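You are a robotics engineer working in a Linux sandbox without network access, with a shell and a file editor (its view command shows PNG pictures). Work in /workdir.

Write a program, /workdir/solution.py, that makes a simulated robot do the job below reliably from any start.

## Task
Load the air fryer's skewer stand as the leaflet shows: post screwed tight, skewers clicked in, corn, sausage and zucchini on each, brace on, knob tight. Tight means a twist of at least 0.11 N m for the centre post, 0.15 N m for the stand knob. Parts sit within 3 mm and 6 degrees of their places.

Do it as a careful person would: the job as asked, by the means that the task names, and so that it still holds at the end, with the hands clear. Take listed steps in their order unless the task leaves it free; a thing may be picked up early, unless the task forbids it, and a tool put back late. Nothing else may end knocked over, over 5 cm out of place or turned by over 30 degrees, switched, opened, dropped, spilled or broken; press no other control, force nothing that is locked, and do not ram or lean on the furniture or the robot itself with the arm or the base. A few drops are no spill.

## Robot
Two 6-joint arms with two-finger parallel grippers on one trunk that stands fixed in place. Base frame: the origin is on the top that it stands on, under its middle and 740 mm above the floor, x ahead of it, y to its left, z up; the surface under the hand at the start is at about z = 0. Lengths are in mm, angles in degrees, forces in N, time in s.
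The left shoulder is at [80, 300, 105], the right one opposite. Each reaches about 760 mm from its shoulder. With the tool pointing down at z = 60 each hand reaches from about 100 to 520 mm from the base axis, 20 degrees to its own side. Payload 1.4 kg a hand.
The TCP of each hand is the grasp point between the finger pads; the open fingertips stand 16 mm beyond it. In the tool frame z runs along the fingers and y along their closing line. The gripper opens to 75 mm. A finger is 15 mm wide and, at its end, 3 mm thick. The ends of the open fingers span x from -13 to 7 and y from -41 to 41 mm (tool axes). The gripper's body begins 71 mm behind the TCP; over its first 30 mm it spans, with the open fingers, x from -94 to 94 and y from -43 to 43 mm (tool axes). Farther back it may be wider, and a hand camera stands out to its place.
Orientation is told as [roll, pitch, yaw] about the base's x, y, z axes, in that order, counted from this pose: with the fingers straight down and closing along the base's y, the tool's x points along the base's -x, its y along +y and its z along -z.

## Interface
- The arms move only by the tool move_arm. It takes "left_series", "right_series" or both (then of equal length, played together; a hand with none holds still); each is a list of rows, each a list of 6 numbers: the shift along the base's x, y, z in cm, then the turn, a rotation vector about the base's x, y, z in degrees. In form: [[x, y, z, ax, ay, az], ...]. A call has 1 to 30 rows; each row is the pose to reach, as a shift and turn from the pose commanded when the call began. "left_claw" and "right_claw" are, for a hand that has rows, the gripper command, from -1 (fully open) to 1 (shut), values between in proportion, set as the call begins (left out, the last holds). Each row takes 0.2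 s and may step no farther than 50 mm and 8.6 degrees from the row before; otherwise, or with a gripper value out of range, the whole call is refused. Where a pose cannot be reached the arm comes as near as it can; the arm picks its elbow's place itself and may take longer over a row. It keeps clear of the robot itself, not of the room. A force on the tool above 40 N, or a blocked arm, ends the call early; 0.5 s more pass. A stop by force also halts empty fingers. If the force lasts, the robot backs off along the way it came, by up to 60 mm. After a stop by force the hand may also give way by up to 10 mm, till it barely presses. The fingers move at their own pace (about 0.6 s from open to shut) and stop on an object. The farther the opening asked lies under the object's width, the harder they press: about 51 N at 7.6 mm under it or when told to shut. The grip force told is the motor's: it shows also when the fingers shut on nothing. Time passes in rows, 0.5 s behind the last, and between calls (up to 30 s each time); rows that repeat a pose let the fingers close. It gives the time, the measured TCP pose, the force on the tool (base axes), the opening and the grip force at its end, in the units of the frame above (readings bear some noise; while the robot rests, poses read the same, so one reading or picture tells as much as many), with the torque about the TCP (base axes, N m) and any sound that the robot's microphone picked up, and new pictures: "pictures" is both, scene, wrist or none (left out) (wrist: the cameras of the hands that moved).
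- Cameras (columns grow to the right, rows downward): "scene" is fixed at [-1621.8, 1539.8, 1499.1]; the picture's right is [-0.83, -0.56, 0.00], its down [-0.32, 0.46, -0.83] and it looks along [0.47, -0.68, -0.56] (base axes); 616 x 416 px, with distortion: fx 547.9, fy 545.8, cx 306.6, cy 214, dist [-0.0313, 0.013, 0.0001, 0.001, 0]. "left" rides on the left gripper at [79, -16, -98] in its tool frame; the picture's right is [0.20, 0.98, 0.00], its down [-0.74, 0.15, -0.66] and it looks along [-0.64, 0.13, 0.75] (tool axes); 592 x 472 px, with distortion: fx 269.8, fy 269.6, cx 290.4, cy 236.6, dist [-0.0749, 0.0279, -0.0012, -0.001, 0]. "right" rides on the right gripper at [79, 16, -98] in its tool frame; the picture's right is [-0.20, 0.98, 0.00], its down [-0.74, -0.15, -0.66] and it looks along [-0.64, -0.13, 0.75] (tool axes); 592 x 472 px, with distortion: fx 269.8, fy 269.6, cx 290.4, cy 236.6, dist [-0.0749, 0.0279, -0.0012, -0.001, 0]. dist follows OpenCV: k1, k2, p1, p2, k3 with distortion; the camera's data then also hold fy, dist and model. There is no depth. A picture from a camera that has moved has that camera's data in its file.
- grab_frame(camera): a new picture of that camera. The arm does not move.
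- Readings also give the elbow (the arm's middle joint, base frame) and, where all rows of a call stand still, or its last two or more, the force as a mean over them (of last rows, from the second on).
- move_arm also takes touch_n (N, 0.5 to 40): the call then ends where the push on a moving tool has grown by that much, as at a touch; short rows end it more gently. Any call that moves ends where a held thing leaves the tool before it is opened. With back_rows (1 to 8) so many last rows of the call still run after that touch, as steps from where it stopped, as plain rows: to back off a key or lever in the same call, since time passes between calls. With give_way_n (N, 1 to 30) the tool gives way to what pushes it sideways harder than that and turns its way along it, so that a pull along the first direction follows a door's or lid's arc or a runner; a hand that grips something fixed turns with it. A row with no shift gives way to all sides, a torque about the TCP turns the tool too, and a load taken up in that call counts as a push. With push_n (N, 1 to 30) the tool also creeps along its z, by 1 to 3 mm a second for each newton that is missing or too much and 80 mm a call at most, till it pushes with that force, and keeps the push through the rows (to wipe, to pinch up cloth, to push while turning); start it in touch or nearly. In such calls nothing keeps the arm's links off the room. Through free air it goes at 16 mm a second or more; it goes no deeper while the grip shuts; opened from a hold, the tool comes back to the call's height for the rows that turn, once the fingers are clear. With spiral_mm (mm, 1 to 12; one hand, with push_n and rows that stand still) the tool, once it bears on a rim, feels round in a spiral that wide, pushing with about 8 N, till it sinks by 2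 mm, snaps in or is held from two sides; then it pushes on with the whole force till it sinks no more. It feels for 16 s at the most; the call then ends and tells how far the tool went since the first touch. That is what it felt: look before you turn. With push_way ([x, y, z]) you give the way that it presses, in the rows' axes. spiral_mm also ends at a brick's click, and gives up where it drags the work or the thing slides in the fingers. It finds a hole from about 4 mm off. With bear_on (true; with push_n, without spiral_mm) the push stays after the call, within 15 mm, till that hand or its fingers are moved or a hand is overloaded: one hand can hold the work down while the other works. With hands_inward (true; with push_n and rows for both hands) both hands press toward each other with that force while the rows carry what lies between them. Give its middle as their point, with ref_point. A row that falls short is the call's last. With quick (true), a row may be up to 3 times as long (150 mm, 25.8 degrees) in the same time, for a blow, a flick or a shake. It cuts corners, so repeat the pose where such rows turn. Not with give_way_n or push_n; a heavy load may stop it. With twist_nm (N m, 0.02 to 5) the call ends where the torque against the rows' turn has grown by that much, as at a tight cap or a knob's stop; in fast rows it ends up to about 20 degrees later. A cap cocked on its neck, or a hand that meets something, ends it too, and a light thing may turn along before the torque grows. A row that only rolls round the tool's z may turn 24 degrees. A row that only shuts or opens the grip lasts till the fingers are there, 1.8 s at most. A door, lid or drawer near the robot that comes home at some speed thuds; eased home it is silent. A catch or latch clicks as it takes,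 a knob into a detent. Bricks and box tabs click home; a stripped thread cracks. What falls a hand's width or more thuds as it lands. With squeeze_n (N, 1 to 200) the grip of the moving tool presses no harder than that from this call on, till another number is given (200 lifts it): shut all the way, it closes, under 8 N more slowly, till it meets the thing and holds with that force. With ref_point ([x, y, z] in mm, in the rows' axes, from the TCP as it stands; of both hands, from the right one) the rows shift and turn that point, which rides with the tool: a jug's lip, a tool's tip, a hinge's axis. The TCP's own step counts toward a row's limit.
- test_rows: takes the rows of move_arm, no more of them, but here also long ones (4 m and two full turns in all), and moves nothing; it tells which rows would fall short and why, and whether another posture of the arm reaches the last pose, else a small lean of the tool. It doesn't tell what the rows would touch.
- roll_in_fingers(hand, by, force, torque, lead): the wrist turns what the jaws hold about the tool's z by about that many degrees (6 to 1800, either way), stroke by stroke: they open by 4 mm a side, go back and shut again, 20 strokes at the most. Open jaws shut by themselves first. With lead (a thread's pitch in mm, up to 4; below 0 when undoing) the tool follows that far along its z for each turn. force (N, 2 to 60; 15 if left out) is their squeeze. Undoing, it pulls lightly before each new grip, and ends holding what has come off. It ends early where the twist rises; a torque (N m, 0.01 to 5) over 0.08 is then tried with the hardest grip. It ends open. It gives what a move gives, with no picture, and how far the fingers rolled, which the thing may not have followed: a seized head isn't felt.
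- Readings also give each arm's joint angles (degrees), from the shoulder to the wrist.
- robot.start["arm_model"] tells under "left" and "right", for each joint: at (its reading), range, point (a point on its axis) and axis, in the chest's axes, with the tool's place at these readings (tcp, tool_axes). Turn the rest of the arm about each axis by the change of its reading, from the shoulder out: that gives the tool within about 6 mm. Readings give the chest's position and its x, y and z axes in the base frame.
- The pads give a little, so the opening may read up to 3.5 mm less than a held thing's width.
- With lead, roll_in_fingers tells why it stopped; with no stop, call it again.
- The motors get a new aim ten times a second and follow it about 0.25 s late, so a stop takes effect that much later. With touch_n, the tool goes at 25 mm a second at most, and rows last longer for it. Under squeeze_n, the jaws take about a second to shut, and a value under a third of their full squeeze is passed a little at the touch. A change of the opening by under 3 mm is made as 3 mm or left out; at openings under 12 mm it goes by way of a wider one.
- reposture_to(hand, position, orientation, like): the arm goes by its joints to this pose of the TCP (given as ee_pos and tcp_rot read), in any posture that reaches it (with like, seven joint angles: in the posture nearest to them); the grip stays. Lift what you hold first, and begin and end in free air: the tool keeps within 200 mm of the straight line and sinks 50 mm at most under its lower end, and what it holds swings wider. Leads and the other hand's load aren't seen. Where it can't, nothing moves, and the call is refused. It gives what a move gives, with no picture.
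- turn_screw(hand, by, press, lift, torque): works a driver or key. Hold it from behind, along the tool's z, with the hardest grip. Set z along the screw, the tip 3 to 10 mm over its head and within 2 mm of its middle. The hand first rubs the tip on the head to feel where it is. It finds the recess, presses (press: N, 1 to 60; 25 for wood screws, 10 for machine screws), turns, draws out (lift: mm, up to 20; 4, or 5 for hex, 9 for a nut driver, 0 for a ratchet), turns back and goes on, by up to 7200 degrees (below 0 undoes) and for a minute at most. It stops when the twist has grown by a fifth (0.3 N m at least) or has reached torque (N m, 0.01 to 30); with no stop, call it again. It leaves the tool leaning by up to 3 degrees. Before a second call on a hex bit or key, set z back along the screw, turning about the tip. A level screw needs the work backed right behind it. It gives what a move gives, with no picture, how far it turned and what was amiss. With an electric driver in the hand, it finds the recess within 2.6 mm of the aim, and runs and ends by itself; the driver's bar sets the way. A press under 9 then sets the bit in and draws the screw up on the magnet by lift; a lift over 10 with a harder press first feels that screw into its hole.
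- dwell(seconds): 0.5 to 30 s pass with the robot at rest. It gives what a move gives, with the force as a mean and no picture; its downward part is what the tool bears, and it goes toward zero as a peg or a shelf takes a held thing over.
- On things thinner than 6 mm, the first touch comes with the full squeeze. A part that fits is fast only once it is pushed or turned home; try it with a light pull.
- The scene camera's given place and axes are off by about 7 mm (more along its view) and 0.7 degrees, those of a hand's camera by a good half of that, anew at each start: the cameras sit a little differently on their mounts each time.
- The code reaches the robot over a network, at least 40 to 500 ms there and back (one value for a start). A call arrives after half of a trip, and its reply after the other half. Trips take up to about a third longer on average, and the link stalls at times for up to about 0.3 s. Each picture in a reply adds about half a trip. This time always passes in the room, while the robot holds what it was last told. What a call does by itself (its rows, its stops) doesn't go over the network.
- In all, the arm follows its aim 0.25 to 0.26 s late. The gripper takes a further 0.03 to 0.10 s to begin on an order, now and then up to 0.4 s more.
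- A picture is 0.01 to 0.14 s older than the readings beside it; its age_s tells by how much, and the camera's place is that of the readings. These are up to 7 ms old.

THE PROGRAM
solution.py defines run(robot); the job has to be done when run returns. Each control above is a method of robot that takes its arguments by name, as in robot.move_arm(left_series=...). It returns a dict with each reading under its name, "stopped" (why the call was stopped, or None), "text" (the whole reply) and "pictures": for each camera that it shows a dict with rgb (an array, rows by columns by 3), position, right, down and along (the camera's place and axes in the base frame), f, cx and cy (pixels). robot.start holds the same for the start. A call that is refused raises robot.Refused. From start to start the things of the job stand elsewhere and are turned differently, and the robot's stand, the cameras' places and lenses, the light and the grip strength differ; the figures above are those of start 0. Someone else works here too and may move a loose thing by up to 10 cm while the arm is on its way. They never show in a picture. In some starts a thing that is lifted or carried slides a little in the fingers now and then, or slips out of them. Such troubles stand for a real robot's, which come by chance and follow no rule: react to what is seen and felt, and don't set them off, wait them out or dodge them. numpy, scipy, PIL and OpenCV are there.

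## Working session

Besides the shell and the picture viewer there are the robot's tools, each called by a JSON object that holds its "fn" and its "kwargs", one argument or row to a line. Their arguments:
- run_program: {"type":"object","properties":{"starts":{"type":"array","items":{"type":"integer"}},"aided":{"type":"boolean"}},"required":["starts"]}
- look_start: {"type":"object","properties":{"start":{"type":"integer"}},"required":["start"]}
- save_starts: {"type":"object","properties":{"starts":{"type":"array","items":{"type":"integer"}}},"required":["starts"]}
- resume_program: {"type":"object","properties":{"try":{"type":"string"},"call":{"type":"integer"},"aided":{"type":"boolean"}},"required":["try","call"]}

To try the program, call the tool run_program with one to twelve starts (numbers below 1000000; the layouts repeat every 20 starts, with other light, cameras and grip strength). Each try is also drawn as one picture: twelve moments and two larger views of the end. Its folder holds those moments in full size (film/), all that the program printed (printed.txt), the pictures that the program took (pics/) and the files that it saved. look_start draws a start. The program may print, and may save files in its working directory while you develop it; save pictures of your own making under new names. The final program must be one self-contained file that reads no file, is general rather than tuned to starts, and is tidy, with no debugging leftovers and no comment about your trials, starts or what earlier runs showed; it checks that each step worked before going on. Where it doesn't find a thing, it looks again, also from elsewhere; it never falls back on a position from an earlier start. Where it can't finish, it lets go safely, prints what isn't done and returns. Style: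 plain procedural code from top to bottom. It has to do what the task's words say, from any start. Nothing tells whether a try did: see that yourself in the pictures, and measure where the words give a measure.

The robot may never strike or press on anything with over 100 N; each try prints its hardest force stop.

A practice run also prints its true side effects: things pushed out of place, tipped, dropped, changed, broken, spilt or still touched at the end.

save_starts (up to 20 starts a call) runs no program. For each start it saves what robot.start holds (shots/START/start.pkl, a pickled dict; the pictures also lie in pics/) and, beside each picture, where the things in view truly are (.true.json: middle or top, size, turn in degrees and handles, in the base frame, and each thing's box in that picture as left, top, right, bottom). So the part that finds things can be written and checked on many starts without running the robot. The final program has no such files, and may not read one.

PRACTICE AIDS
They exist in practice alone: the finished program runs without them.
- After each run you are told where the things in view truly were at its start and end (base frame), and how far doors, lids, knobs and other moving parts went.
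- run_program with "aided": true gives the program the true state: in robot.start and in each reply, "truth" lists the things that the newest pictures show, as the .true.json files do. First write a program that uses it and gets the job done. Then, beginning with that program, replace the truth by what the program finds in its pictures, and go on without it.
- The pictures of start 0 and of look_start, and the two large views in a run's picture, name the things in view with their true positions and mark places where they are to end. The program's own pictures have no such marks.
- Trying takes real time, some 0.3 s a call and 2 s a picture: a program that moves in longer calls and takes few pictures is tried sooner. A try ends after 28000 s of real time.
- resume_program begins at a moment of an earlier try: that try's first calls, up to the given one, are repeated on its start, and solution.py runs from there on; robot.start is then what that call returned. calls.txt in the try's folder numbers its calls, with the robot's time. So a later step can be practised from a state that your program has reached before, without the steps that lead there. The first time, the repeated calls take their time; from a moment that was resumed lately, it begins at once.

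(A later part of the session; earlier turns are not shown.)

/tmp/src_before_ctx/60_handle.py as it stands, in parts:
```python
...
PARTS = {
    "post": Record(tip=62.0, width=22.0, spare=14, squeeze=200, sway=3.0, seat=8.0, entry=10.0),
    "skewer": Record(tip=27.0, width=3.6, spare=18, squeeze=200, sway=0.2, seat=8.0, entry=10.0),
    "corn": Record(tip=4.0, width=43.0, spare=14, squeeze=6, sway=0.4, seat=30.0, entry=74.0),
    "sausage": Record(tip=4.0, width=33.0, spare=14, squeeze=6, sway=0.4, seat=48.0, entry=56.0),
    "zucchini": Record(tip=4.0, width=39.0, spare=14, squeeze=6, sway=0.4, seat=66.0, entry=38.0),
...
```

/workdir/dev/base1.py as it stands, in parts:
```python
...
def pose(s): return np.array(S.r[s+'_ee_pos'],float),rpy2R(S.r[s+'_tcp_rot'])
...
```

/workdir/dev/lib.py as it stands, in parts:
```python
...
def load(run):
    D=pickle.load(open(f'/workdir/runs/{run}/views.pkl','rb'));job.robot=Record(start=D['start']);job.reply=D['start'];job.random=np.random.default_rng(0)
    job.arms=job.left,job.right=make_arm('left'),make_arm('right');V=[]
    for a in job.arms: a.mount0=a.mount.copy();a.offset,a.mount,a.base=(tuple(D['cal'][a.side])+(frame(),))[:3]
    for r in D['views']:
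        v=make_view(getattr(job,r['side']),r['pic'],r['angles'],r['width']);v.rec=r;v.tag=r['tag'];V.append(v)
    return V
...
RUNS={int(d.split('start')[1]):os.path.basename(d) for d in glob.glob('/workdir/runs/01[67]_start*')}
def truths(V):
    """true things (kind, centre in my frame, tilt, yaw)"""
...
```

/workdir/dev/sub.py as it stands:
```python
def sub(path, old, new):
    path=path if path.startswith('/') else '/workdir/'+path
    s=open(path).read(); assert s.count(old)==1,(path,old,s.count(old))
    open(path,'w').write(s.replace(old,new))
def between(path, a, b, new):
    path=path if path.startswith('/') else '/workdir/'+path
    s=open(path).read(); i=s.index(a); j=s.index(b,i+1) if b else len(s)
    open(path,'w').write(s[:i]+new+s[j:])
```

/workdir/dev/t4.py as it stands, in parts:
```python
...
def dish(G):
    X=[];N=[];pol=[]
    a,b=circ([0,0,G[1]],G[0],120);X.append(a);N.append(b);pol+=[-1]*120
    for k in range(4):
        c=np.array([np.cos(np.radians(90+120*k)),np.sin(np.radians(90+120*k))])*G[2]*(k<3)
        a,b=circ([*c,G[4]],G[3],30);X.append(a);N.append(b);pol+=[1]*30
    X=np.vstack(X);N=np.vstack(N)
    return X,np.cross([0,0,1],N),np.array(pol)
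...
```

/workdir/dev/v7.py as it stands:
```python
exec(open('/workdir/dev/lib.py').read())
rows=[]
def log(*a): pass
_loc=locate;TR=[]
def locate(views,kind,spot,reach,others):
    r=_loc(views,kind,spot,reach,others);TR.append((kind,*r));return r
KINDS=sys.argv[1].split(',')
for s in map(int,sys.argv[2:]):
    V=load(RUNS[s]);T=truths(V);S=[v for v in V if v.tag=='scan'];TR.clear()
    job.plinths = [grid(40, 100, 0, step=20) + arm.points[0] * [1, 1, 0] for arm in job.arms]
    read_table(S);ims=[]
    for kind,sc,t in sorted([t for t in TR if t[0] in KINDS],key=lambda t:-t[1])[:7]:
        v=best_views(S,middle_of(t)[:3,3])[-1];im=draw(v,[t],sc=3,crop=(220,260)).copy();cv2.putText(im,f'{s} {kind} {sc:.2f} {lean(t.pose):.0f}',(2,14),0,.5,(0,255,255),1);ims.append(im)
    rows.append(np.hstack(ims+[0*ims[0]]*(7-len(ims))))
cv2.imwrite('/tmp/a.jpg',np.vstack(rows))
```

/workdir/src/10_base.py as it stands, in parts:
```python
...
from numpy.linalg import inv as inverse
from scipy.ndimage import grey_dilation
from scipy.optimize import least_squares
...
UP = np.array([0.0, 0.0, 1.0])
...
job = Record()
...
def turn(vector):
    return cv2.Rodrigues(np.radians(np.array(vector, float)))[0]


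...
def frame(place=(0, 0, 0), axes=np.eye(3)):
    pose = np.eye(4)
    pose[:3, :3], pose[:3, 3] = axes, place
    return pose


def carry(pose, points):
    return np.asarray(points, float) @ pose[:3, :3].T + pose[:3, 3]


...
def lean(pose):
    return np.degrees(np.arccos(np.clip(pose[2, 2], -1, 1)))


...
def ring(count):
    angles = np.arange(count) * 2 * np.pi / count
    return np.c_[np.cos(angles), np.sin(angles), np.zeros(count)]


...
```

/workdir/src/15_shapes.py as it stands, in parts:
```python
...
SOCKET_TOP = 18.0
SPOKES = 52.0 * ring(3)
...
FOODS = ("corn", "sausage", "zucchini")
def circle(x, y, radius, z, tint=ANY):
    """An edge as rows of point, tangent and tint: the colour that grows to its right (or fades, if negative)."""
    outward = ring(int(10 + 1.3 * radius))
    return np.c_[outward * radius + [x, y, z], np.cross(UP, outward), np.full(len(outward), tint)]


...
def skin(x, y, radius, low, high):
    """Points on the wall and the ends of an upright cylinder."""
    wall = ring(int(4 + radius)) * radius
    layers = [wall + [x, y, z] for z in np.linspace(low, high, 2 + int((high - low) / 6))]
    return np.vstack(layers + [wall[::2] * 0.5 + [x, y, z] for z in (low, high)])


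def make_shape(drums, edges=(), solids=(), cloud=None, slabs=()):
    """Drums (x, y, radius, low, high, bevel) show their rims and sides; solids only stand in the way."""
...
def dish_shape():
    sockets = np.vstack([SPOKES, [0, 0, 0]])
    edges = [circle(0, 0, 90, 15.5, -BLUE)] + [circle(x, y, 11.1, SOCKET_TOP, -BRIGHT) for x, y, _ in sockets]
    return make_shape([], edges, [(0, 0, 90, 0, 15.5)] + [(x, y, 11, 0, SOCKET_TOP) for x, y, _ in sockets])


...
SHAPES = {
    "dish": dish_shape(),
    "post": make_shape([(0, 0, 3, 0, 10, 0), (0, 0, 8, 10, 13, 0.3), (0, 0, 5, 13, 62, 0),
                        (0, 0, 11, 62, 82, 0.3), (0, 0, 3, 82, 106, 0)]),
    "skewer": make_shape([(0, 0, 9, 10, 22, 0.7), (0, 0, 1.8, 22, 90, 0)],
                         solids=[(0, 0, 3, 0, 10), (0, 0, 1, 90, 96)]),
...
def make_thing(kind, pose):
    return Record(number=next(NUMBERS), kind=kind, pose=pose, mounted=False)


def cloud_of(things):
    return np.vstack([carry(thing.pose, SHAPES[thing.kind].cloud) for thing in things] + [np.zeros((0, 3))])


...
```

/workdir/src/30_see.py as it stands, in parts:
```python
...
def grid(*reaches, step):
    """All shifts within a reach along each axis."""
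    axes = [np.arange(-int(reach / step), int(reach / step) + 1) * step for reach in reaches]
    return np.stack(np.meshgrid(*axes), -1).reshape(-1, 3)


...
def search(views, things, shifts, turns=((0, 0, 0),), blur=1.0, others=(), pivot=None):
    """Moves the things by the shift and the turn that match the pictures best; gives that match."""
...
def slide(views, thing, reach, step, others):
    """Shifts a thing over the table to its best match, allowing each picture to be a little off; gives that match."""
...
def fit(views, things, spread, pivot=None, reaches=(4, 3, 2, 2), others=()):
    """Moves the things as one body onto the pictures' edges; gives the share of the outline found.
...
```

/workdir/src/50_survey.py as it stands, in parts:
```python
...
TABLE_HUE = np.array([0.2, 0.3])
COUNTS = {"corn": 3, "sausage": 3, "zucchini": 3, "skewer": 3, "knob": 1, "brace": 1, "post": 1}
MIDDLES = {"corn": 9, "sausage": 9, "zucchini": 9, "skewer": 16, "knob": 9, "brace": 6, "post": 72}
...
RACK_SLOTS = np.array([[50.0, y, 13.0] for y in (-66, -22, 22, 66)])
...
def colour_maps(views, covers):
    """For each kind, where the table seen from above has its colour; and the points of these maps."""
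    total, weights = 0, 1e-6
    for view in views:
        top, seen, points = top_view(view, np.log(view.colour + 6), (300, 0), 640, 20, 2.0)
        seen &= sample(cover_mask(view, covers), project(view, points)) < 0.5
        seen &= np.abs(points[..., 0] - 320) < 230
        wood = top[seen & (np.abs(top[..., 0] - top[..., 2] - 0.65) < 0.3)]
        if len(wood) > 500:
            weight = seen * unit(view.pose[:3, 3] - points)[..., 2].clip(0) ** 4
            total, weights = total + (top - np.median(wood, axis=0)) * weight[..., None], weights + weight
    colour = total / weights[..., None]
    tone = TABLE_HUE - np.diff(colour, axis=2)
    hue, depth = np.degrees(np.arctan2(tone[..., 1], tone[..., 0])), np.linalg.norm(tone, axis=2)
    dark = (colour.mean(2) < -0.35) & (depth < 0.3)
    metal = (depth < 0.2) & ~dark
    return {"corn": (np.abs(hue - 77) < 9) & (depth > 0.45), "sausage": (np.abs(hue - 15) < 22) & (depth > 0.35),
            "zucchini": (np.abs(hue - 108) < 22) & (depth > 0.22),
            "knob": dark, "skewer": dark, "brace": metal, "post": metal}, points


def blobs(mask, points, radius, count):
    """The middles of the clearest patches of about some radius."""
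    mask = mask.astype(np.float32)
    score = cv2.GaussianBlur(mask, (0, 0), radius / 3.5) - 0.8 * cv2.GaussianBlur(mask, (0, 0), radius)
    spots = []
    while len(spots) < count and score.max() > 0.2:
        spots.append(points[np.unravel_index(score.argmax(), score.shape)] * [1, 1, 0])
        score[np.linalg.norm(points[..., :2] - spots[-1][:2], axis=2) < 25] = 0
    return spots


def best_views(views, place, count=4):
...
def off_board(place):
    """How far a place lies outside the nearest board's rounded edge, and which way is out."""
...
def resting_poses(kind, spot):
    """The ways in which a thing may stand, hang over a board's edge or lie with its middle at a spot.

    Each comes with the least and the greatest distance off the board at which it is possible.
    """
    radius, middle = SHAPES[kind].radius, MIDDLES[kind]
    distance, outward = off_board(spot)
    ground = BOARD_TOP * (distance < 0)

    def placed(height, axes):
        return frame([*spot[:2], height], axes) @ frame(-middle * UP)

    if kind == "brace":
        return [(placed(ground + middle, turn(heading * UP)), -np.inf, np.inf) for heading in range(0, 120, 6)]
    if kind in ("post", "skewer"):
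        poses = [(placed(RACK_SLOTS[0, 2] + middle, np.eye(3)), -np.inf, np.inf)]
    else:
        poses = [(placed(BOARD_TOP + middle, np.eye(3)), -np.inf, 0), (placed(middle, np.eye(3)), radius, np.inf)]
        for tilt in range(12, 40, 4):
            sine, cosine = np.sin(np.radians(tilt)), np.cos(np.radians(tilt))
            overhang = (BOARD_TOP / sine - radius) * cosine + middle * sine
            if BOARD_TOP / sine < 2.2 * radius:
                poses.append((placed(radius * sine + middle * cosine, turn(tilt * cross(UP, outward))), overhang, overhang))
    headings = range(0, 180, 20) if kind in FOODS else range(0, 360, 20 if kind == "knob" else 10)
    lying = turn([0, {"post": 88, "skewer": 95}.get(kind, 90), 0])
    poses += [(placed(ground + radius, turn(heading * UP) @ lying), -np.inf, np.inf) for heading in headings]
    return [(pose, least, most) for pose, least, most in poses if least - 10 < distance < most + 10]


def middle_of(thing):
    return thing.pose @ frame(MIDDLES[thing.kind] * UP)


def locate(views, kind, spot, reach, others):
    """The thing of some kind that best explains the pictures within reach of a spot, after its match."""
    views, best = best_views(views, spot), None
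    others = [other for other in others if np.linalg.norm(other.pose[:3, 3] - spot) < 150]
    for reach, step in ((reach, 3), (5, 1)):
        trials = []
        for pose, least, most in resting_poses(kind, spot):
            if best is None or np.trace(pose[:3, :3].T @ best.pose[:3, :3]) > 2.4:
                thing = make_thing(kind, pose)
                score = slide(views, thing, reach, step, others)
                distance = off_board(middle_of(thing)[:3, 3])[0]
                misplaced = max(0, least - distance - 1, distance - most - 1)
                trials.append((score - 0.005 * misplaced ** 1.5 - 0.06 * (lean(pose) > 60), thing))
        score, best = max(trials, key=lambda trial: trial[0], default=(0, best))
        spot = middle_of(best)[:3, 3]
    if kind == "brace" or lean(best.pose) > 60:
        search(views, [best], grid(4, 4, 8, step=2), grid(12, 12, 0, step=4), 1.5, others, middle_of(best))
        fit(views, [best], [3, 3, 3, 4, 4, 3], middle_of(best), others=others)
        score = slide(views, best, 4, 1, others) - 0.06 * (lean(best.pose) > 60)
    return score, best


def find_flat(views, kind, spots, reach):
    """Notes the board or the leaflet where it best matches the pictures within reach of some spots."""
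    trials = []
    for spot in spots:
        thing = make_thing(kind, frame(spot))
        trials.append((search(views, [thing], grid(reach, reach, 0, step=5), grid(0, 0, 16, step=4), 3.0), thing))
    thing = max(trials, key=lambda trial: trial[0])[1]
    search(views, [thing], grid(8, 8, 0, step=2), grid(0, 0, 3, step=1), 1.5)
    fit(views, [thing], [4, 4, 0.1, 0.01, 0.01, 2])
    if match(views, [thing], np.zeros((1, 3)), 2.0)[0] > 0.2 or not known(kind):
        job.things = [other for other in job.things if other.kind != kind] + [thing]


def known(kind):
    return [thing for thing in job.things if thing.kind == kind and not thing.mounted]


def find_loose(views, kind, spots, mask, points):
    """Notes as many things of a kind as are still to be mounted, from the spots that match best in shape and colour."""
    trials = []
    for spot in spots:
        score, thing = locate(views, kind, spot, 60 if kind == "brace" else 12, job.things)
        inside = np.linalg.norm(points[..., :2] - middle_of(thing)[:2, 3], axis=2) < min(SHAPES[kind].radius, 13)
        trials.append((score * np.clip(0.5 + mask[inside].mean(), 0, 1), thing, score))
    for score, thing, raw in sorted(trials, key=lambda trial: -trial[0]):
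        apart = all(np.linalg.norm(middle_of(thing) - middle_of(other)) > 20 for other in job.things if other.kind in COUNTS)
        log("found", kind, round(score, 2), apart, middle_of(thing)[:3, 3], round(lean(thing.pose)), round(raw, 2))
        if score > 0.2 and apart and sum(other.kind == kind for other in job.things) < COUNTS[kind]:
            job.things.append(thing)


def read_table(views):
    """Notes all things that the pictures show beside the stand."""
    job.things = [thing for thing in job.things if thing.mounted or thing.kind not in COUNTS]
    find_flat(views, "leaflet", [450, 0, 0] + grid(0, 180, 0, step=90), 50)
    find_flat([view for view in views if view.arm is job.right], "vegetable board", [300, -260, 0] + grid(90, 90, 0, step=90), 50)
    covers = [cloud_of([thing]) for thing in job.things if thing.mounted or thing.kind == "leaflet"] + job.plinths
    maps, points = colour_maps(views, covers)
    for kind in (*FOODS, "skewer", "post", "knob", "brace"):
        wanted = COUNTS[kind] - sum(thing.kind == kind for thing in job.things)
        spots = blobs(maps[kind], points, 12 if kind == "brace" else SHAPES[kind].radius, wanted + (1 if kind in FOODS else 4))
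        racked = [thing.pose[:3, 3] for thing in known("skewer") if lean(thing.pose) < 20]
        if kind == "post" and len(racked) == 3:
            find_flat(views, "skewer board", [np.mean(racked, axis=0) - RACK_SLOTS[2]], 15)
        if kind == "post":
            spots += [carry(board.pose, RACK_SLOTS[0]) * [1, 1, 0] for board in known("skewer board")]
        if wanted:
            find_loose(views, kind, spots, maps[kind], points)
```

View /tmp/b.jpg

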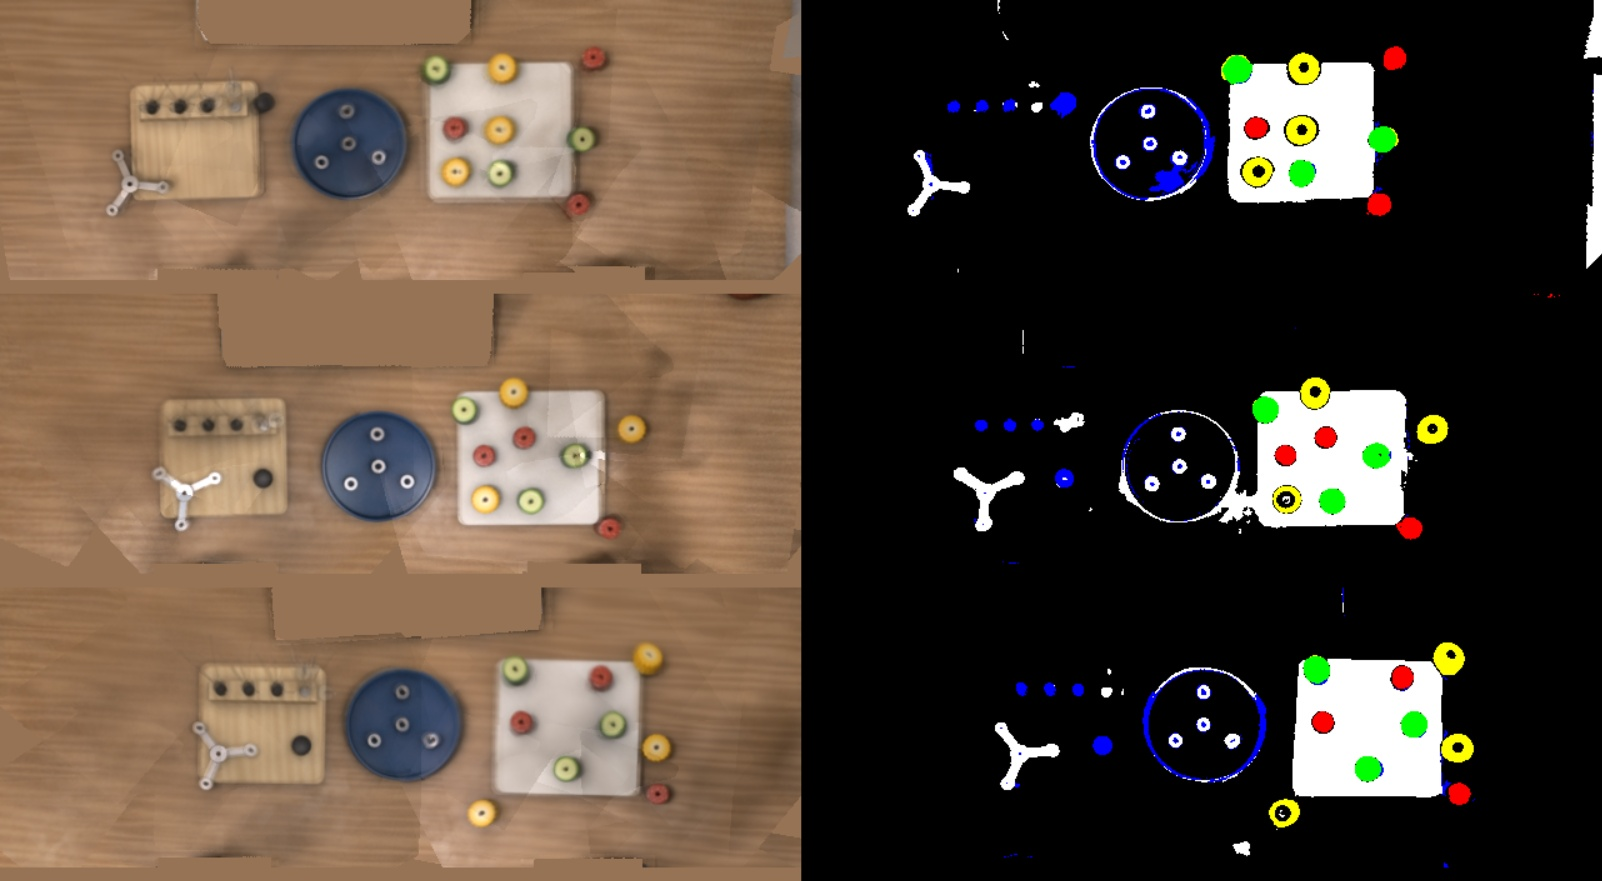

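View /tmp/a.jpg

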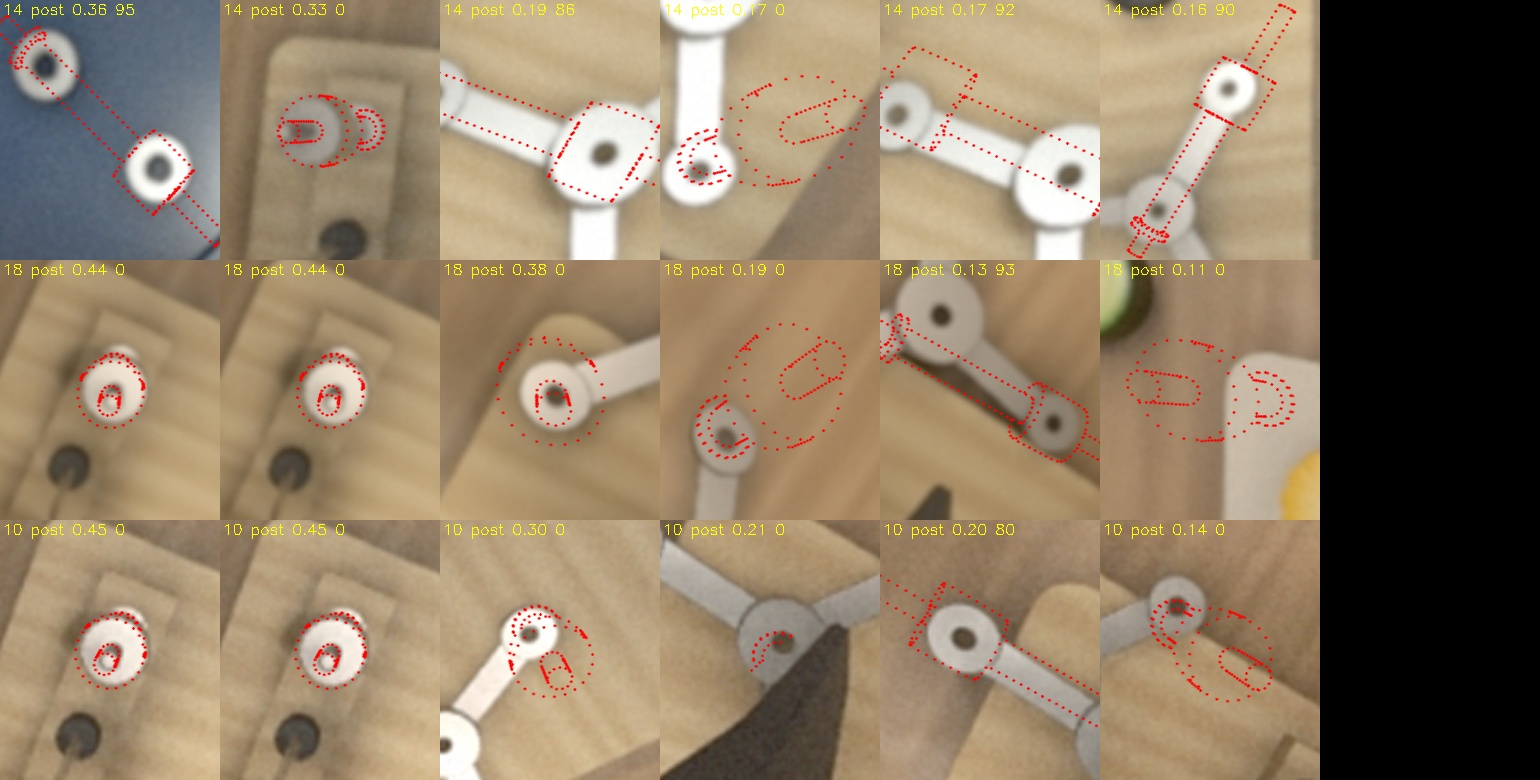

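```bash
cd /workdir && python3 - <<'E'
import sys; sys.path.insert(0,'dev')
from sub import *
sub('src/10_base.py','import grey_dilation','import binary_fill_holes, grey_dilation')
sub('src/50_survey.py','''    return {"corn": (np.abs(hue - 77) < 9) & (depth > 0.45), "sausage": (np.abs(hue - 15) < 22) & (depth > 0.35),
''','''    return {"corn": binary_fill_holes((np.abs(hue - 77) < 10) & (depth > 0.42)),
            "sausage": (np.abs(hue - 15) < 22) & (depth > 0.35),
''')
sub('src/50_survey.py','''    """The middles of the clearest patches of about some radius."""
    mask = mask.astype(np.float32)
''','''    """The middles of the clearest patches of about some radius that are not yet accounted for."""
    mask = cv2.morphologyEx(mask.astype(np.float32), cv2.MORPH_TOPHAT, np.ones((35, 35)))
    for thing in job.things:
        if thing.kind in (*COUNTS, "dish"):
            for x, y, _ in (carry(thing.pose, SHAPES[thing.kind].edges[:, :3]) - points[0, 0]) / 2:
                cv2.circle(mask, (round(x), round(y)), 4, 0, -1)
''')
sub('src/50_survey.py','''        poses = [(placed(RACK_SLOTS[0, 2] + middle, np.eye(3)), -np.inf, np.inf)]''','''        poses = [(placed(RACK_SLOTS[0, 2] + middle, np.eye(3)), -np.inf, 0 if known("skewer board") else np.inf)]''')
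sub('src/50_survey.py','mask[inside].mean()','mask[inside].sum() / (inside.sum() + 1)')
between('src/50_survey.py','    for kind in (*FOODS, "skewer", "post"',None,'''    for kind in COUNTS:
        wanted = COUNTS[kind] - sum(thing.kind == kind for thing in job.things)
        spots = blobs(maps[kind], points, 12 if kind == "brace" else SHAPES[kind].radius, wanted + 3)
        if kind == "post":
            spots += [carry(board.pose, RACK_SLOTS[0]) * [1, 1, 0] for board in known("skewer board")]
        if wanted:
            find_loose(views, kind, spots, maps[kind], points)
        racked = [thing.pose[:3, 3] for thing in known("skewer") if lean(thing.pose) < 20]
        if kind == "skewer" and len(racked) == 3:
            find_flat(views, "skewer board", [np.mean(racked, axis=0) - RACK_SLOTS[2]], 15)
''')
E
export OMP_NUM_THREADS=1; (python3 dev/v4.py 2 3 4 5 6 7 8 9 10 > /tmp/o1 2>&1 &  python3 dev/v4.py 11 12 13 14 15 16 17 18 19 > /tmp/o2 2>&1; wait); cat /tmp/o1 /tmp/o2
```

```text
2 23 n 16 min [('knob', 0.36, 0.36), ('post', 0.37, 0.37), ('skewer', 0.52, 0.52)] rej [('skewer', 0.28), ('skewer', 0.28)] [3.6 6. ] ['knob lean 0/33 dz -6']
3 22 n 15 min [('post', 0.44, 0.44), ('skewer', 0.46, 0.46), ('skewer', 0.47, 0.47)] rej [('skewer', 0.3), ('brace', 0.15)] [4.5 0.2] []
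4 20 n 15 min [('post', 0.35, 0.35), ('skewer', 0.47, 0.47), ('skewer', 0.48, 0.48)] rej [('skewer', 0.27), ('skewer', 0.21)] [5.8 0.5] []
5 15 n 14 min [('post', 0.39, 0.39), ('sausage', 0.5, 0.5), ('skewer', 0.5, 0.5)] rej [('skewer', 0.36), ('skewer', 0.21)] [7.1 0.7] ['MISS brace [251. 419.  18.]']
6 22 n 16 min [('post', 0.37, 0.37), ('skewer', 0.45, 0.45), ('sausage', 0.48, 0.48)] rej [('skewer', 0.17), ('brace', 0.17)] [9.7 2.9] []
7 21 n 17 min [('post', 0.42, 0.42), ('sausage', 0.55, 0.55), ('skewer', 0.55, 0.55)] rej [('knob', 0.24), ('skewer', 0.23)] [3.5 0.3] []
8 20 n 15 min [('post', 0.38, 0.38), ('skewer', 0.52, 0.52), ('skewer', 0.54, 0.54)] rej [('skewer', 0.18), ('skewer', 0.17)] [4.7 1.8] []
9 21 n 15 min [('post', 0.36, 0.36), ('knob', 0.46, 0.46), ('skewer', 0.48, 0.48)] rej [('skewer', 0.28), ('skewer', 0.24)] [8.  0.7] []
10 18 n 15 min [('skewer', 0.39, 0.39), ('skewer', 0.4, 0.4), ('post', 0.45, 0.45)] rej [('skewer', 0.2), ('post', 0.15)] [6.2 1.5] []
11 20 n 15 min [('post', 0.44, 0.44), ('skewer', 0.5, 0.5), ('skewer', 0.51, 0.51)] rej [('skewer', 0.33), ('post', 0.2)] [5.9 0.3] []
12 20 n 15 min [('skewer', 0.44, 0.44), ('skewer', 0.44, 0.44), ('skewer', 0.5, 0.5)] rej [('skewer', 0.43), ('knob', 0.38)] [ 5.5 10. ] ['corn lean 0/14 dz -5', 'brace lean 4/0 dz -0', 'MISS post [372. 208.  66.]', 'MISS skewer [372. 252.  61.]', 'knob lean 0/0 dz -10']
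13 23 n 15 min [('post', 0.35, 0.36), ('sausage', 0.42, 0.42), ('skewer', 0.45, 0.45)] rej [('post', 0.21), ('skewer', 0.19)] [6.9 3.8] ['sausage lean 20/25 dz -1', 'brace lean 5/0 dz -4']
14 20 n 15 min [('post', 0.33, 0.33), ('skewer', 0.46, 0.46), ('skewer', 0.5, 0.5)] rej [('skewer', 0.16), ('post', 0.14)] [6.8 1.5] []
15 21 n 14 min [('post', 0.42, 0.43), ('skewer', 0.51, 0.51), ('skewer', 0.54, 0.54)] rej [('skewer', 0.32), ('skewer', 0.19)] [19.1  0. ] ['MISS brace [199. 325.  11.]']
16 22 n 16 min [('post', 0.34, 0.34), ('skewer', 0.48, 0.48), ('sausage', 0.53, 0.53)] rej [('skewer', 0.35), ('skewer', 0.27)] [2.9 0.7] []
17 17 n 15 min [('post', 0.4, 0.4), ('skewer', 0.47, 0.47), ('skewer', 0.49, 0.49)] rej [('post', 0.17), ('brace', 0.12)] [7.2 1.3] []
18 17 n 15 min [('skewer', 0.39, 0.39), ('post', 0.44, 0.44), ('skewer', 0.48, 0.48)] rej [('brace', 0.57), ('post', 0.29)] [4.9 0.6] []
19 20 n 15 min [('post', 0.42, 0.42), ('skewer', 0.5, 0.5), ('skewer', 0.53, 0.53)] rej [('post', 0.19), ('skewer', 0.17)] [10.2  2.4] ['corn lean 16/20 dz -1']
```

```bash
cd /workdir && export OMP_NUM_THREADS=1; python3 dev/v7.py brace,knob 5 15 2; cp /tmp/a.jpg /tmp/b.jpg;  python3 dev/v7.py skewer 12 5; python3 -c "
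import cv2,numpy as np
cv2.imwrite('/tmp/a.jpg',np.vstack([cv2.imread('/tmp/b.jpg'),cv2.imread('/tmp/a.jpg')]))"; python3 dev/v4.py -v 5 | grep -E "brace"
```

```text
5 15 n 14 min [('post', 0.39, 0.39), ('sausage', 0.5, 0.5), ('skewer', 0.5, 0.5)] rej [('skewer', 0.36), ('skewer', 0.21)] [7.1 0.7] ['MISS brace [251. 419.  18.]']
   found brace 0.16 True [ 494.14 -641.54    3.72] 17 0.16
   found brace 0.1 True [296.79 -69.76  16.67] 13 0.1
   found brace 0.08 True [ 425.23 -647.58   -1.71] 13 0.13
   found brace 0.06 True [ 416.89 -654.02    4.16] 11 0.12
```

View /tmp/a.jpg

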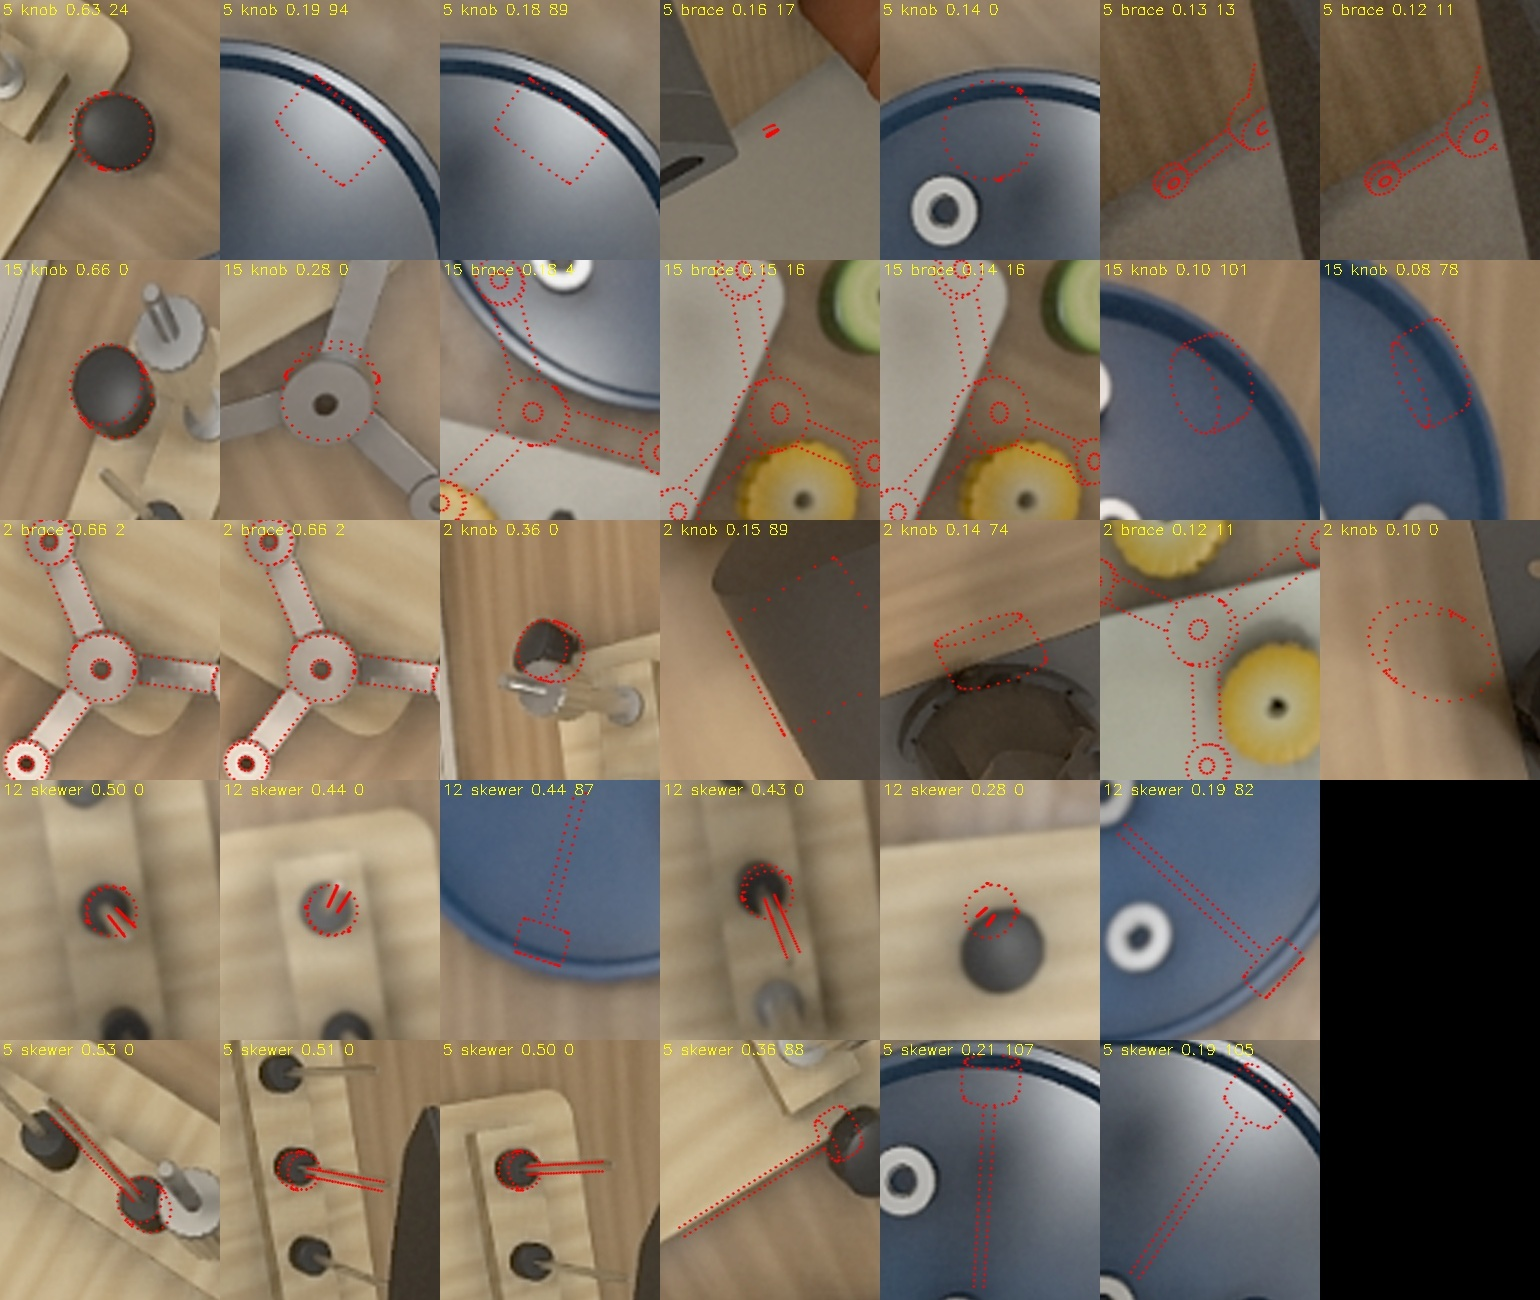

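```bash
cd /workdir && python3 - <<'E'
import sys; sys.path.insert(0,'dev')
from sub import *
sub('src/15_shapes.py','''    return make_shape([], edges, [(0, 0, 90, 0, 15.5)] + [(x, y, 11, 0, SOCKET_TOP) for x, y, _ in sockets])''',
'''    solids = [(x, y, 11, 0, SOCKET_TOP) for x, y, _ in sockets]
    rim = [ring(94) * 89 + z * UP for z in (8, 15.5)]
    return make_shape([], edges, solids, np.vstack([skin(*solid) for solid in solids] + rim))''')
sub('src/15_shapes.py','pose=pose, mounted=False)','pose=pose, mounted=False, score=0.0)')
sub('src/50_survey.py','"skewer": 3, "knob": 1, "brace": 1, "post": 1}','"skewer": 3, "brace": 1, "post": 1, "knob": 1}')
between('src/50_survey.py','def locate(','def find_flat(','''def locate(views, kind, spot, reach, others):
    """The thing of some kind that best explains the pictures within reach of a spot."""
    views, best = best_views(views, spot), None
    others = [other for other in others if np.linalg.norm(other.pose[:3, 3] - spot) < 150]
    for reach, step in ((reach, 3), (5, 1)):
        trials = [make_thing(kind, frame(spot))]
        for pose, least, most in resting_poses(kind, spot):
            if best is None or np.trace(pose[:3, :3].T @ best.pose[:3, :3]) > 2.4:
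                thing = make_thing(kind, pose)
                thing.score = slide(views, thing, reach, step, others) - 0.06 * lies(thing)
                distance = off_board(middle_of(thing)[:3, 3])[0]
                thing.score -= 0.005 * max(0, least - distance - 1, distance - most - 1) ** 1.5
                trials.append(thing)
        best = max(trials, key=lambda thing: thing.score)
        spot = middle_of(best)[:3, 3]
    if kind == "brace" or lies(best):
        search(views, [best], grid(4, 4, 8, step=2), grid(12, 12, 0, step=4), 1.5, others, middle_of(best))
        fit(views, [best], [3, 3, 3, 4, 4, 3], middle_of(best), others=others)
        best.score = slide(views, best, 4, 1, others) - 0.06 * lies(best)
    return best


def locate_in_seat(views, kind, seat, others):
    """The thing of some kind that best explains the pictures at a seat or on its way down to it."""
    thing = make_thing(kind, job.dish.pose @ seat)
    views, rises = best_views(views, thing.pose[:3, 3]), np.arange(-6, PARTS[kind].entry + 3)[:, None] * UP
    thing.score = search(views, [thing], (rises[:, None] + grid(1, 1, 0, step=1)).reshape(-1, 3), others=others)
    return thing


''')
sub('src/50_survey.py','def locate(','''def lies(thing):
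    return lean(thing.pose) > 60


def locate(''')
between('src/50_survey.py','def find_loose(',None,'''def find_loose(views, kind, spots, mask, points, found):
    """Notes as many things of a kind as are still to be mounted, from the spots that match best in shape and colour."""
    wanted = COUNTS[kind] - sum(thing.kind == kind for thing in job.things)
    others = [thing for thing in job.things if thing.kind in COUNTS]
    for spot in spots:
        if sum(thing.score > 0.5 for thing in found) < wanted:
            thing = locate(views, kind, spot, 60 if kind == "brace" else 12, job.things)
            inside = np.linalg.norm(points[..., :2] - middle_of(thing)[:2, 3], axis=2) < min(SHAPES[kind].radius, 13)
            thing.score *= min(0.5 + mask[inside].sum() / (inside.sum() + 1), 1)
            log("found", kind, round(thing.score, 2), middle_of(thing)[:3, 3], round(lean(thing.pose)))
            found = sorted(found + [thing], key=lambda thing: -thing.score - 0.15 * (thing.score > 0.3 and not lies(thing)))
            found = [thing for k, thing in enumerate(found) if all(apart(thing, other) for other in found[:k] + others)]
    job.things += [thing for thing in found if thing.score > 0.25][:wanted]


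def apart(thing, other):
    return np.linalg.norm(middle_of(thing)[:3, 3] - middle_of(other)[:3, 3]) > 15


def read_table(views, due, seat):
    """Notes all things that the pictures show beside the stand; a thing of the kind that is due may be in its seat."""
    job.things = [thing for thing in job.things if thing.mounted or thing.kind not in COUNTS]
    find_flat(views, "leaflet", [450, 0, 0] + grid(0, 180, 0, step=90), 50)
    find_flat([view for view in views if view.arm is job.right], "vegetable board", [300, -260, 0] + grid(90, 90, 0, step=90), 50)
    covers = [cloud_of([thing]) for thing in job.things if thing.mounted or thing.kind == "leaflet"] + job.plinths
    maps, points = colour_maps(views, covers)
    for kind in COUNTS:
        spots = blobs(maps[kind], points, 12 if kind == "brace" else SHAPES[kind].radius, 10)
        if kind == "post":
            spots = [carry(board.pose, RACK_SLOTS[0]) * [1, 1, 0] for board in known("skewer board")] + spots
        find_loose(views, kind, spots, maps[kind], points, [locate_in_seat(views, kind, seat, job.things)] if kind == due else [])
        racked = [thing.pose[:3, 3] for thing in known("skewer") if not lies(thing)]
        if kind == "skewer" and len(racked) == 3 and not known("skewer board"):
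            find_flat(views, "skewer board", [np.mean(racked, axis=0) - RACK_SLOTS[2]], 15)
''')
E
cat > dev/v4.py <<'E'
exec(open('/workdir/dev/lib.py').read())
LOG=[]
def log(*a): LOG.append(a)
verbose='-v' in sys.argv
for s in [int(a) for a in sys.argv[1:] if a!='-v']:
    V=load(RUNS[s]);T=truths(V);S=[v for v in V if v.tag=='scan'];t0=time.time();LOG.clear()
    job.plinths = [grid(40, 100, 0, step=20) + arm.points[0] * [1, 1, 0] for arm in job.arms]
    read_table(S,None,None);out=[];errs=[]
    for t in T:
        if t.kind not in COUNTS: continue
        c=t.centre-(turn([0,0,t.yaw])@[13,0,0] if t.kind=='brace' else 0)
        C=[(np.linalg.norm((carry(o.pose,[0,0,SHAPES[o.kind].height/2])-c)[:2]),o) for o in known(t.kind)]
        if not C or min(C,key=lambda x:x[0])[0]>24: out.append(f'MISS {t.kind} {t.centre.round()}');continue
        d,o=min(C,key=lambda x:x[0]);dz=(carry(o.pose,[0,0,SHAPES[o.kind].height/2])-c)[2];errs.append([d,dz])
        if abs(lean(o.pose)-t.tilt)>4 or abs(dz)>4: out.append(f'{t.kind} lean {lean(o.pose):.0f}/{t.tilt} dz {dz:.0f}')
    acc=[o for o in job.things if o.kind in COUNTS];rej=[a for a in LOG if not any(np.linalg.norm(a[3]-middle_of(o)[:3,3])<10 for o in known(a[1]))]
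    seats=[round(float(locate_in_seat(S,k,frame(p+8*UP),job.things).score),2) for k,p in (('post',np.zeros(3)),('skewer',SPOKES[0]),('skewer',SPOKES[1]))]
    print(s,round(time.time()-t0),'n',len(acc),'min',[(o.kind,round(float(o.score),2)) for o in sorted(acc,key=lambda o:o.score)[:3]],'rej',[(a[1],float(a[2]),a[4]) for a in sorted(rej,key=lambda a:-a[2])[:2]],np.abs(errs).max(0).round(1),seats,out,flush=True)
    if verbose:
        for a in LOG: print('  ',*a)
E
export OMP_NUM_THREADS=1; (python3 dev/v4.py 2 3 4 5 6 7 8 9 10 > /tmp/o1 2>&1 &  python3 dev/v4.py 11 12 13 14 15 16 17 18 19 > /tmp/o2 2>&1; wait); cat /tmp/o1 /tmp/o2
```

```text
2 25 n 15 min [('post', 0.37), ('knob', 0.45), ('skewer', 0.52)] rej [('post', 0.2, 90), ('knob', 0.15, 89)] [3.6 0.9] [0.15, 0.1, 0.2] []
3 29 n 15 min [('post', 0.44), ('skewer', 0.46), ('skewer', 0.47)] rej [('skewer', 0.3, 84), ('brace', 0.18, 10)] [4.5 0.2] [0.22, 0.13, 0.17] []
4 25 n 15 min [('post', 0.35), ('skewer', 0.47), ('skewer', 0.48)] rej [('skewer', 0.36, 96), ('skewer', 0.21, 92)] [5.8 0.5] [0.22, 0.1, 0.19] []
5 24 n 15 min [('post', 0.39), ('sausage', 0.5), ('skewer', 0.5)] rej [('post', 0.2, 90), ('brace', 0.16, 17)] [7.6 2.9] [0.14, 0.07, 0.12] []
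6 25 n 15 min [('post', 0.37), ('skewer', 0.45), ('sausage', 0.48)] rej [('skewer', 0.33, 91), ('skewer', 0.2, 104)] [9.7 2.9] [0.26, 0.1, 0.13] []
7 24 n 15 min [('post', 0.42), ('skewer', 0.55), ('skewer', 0.55)] rej [('post', 0.18, 97), ('skewer', 0.17, 0)] [3.5 0.3] [0.17, 0.02, 0.17] []
8 28 n 15 min [('post', 0.38), ('skewer', 0.52), ('skewer', 0.54)] rej [('brace', 0.16, 19), ('post', 0.15, 0)] [4.7 1.8] [0.21, 0.16, 0.14] []
9 21 n 15 min [('post', 0.37), ('skewer', 0.48), ('skewer', 0.5)] rej [('skewer', 0.28, 100), ('skewer', 0.24, 99)] [8.  0.7] [0.2, 0.14, 0.2] []
10 17 n 15 min [('skewer', 0.39), ('skewer', 0.4), ('post', 0.45)] rej [('skewer', 0.2, 0), ('post', 0.15, 0)] [6.2 1.5] [0.27, 0.21, 0.14] []
11 29 n 15 min [('post', 0.44), ('skewer', 0.5), ('skewer', 0.51)] rej [('skewer', 0.33, 0), ('post', 0.19, 84)] [5.9 0.3] [0.25, 0.17, 0.14] []
12 30 n 15 min [('post', 0.38), ('skewer', 0.43), ('skewer', 0.44)] rej [('skewer', 0.37, 106), ('skewer', 0.29, 105)] [5.5 5. ] [0.26, 0.17, 0.17] ['corn lean 0/14 dz -5']
13 26 n 15 min [('post', 0.35), ('sausage', 0.42), ('skewer', 0.45)] rej [('skewer', 0.32, 108), ('post', 0.21, 81)] [6.9 3.8] [0.29, 0.13, 0.03] ['sausage lean 20/25 dz -1', 'brace lean 5/0 dz -4']
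14 21 n 15 min [('post', 0.33), ('skewer', 0.46), ('skewer', 0.5)] rej [('skewer', 0.34, 96), ('post', 0.14, 0)] [6.8 1.5] [0.2, 0.12, 0.21] []
15 36 n 15 min [('post', 0.42), ('skewer', 0.51), ('skewer', 0.54)] rej [('skewer', 0.32, 92), ('post', 0.17, 84)] [18.6  2. ] [0.2, 0.07, 0.07] []
16 26 n 15 min [('post', 0.34), ('skewer', 0.48), ('sausage', 0.53)] rej [('skewer', 0.35, 105), ('skewer', 0.28, 0)] [2.9 1.1] [0.31, 0.14, 0.18] []
17 21 n 15 min [('post', 0.4), ('skewer', 0.47), ('skewer', 0.49)] rej [('post', 0.19, 0), ('post', 0.17, 0)] [7.1 0.9] [0.19, 0.13, 0.1] []
18 24 n 15 min [('skewer', 0.39), ('post', 0.44), ('skewer', 0.48)] rej [('skewer', 0.23, 100), ('skewer', 0.22, 87)] [4.9 0.6] [0.2, 0.12, 0.09] []
19 25 n 15 min [('post', 0.42), ('skewer', 0.5), ('skewer', 0.53)] rej [('post', 0.19, 84), ('skewer', 0.17, 0)] [10.2  2.4] [0.23, 0.12, 0.24] ['corn lean 16/20 dz -1']
```

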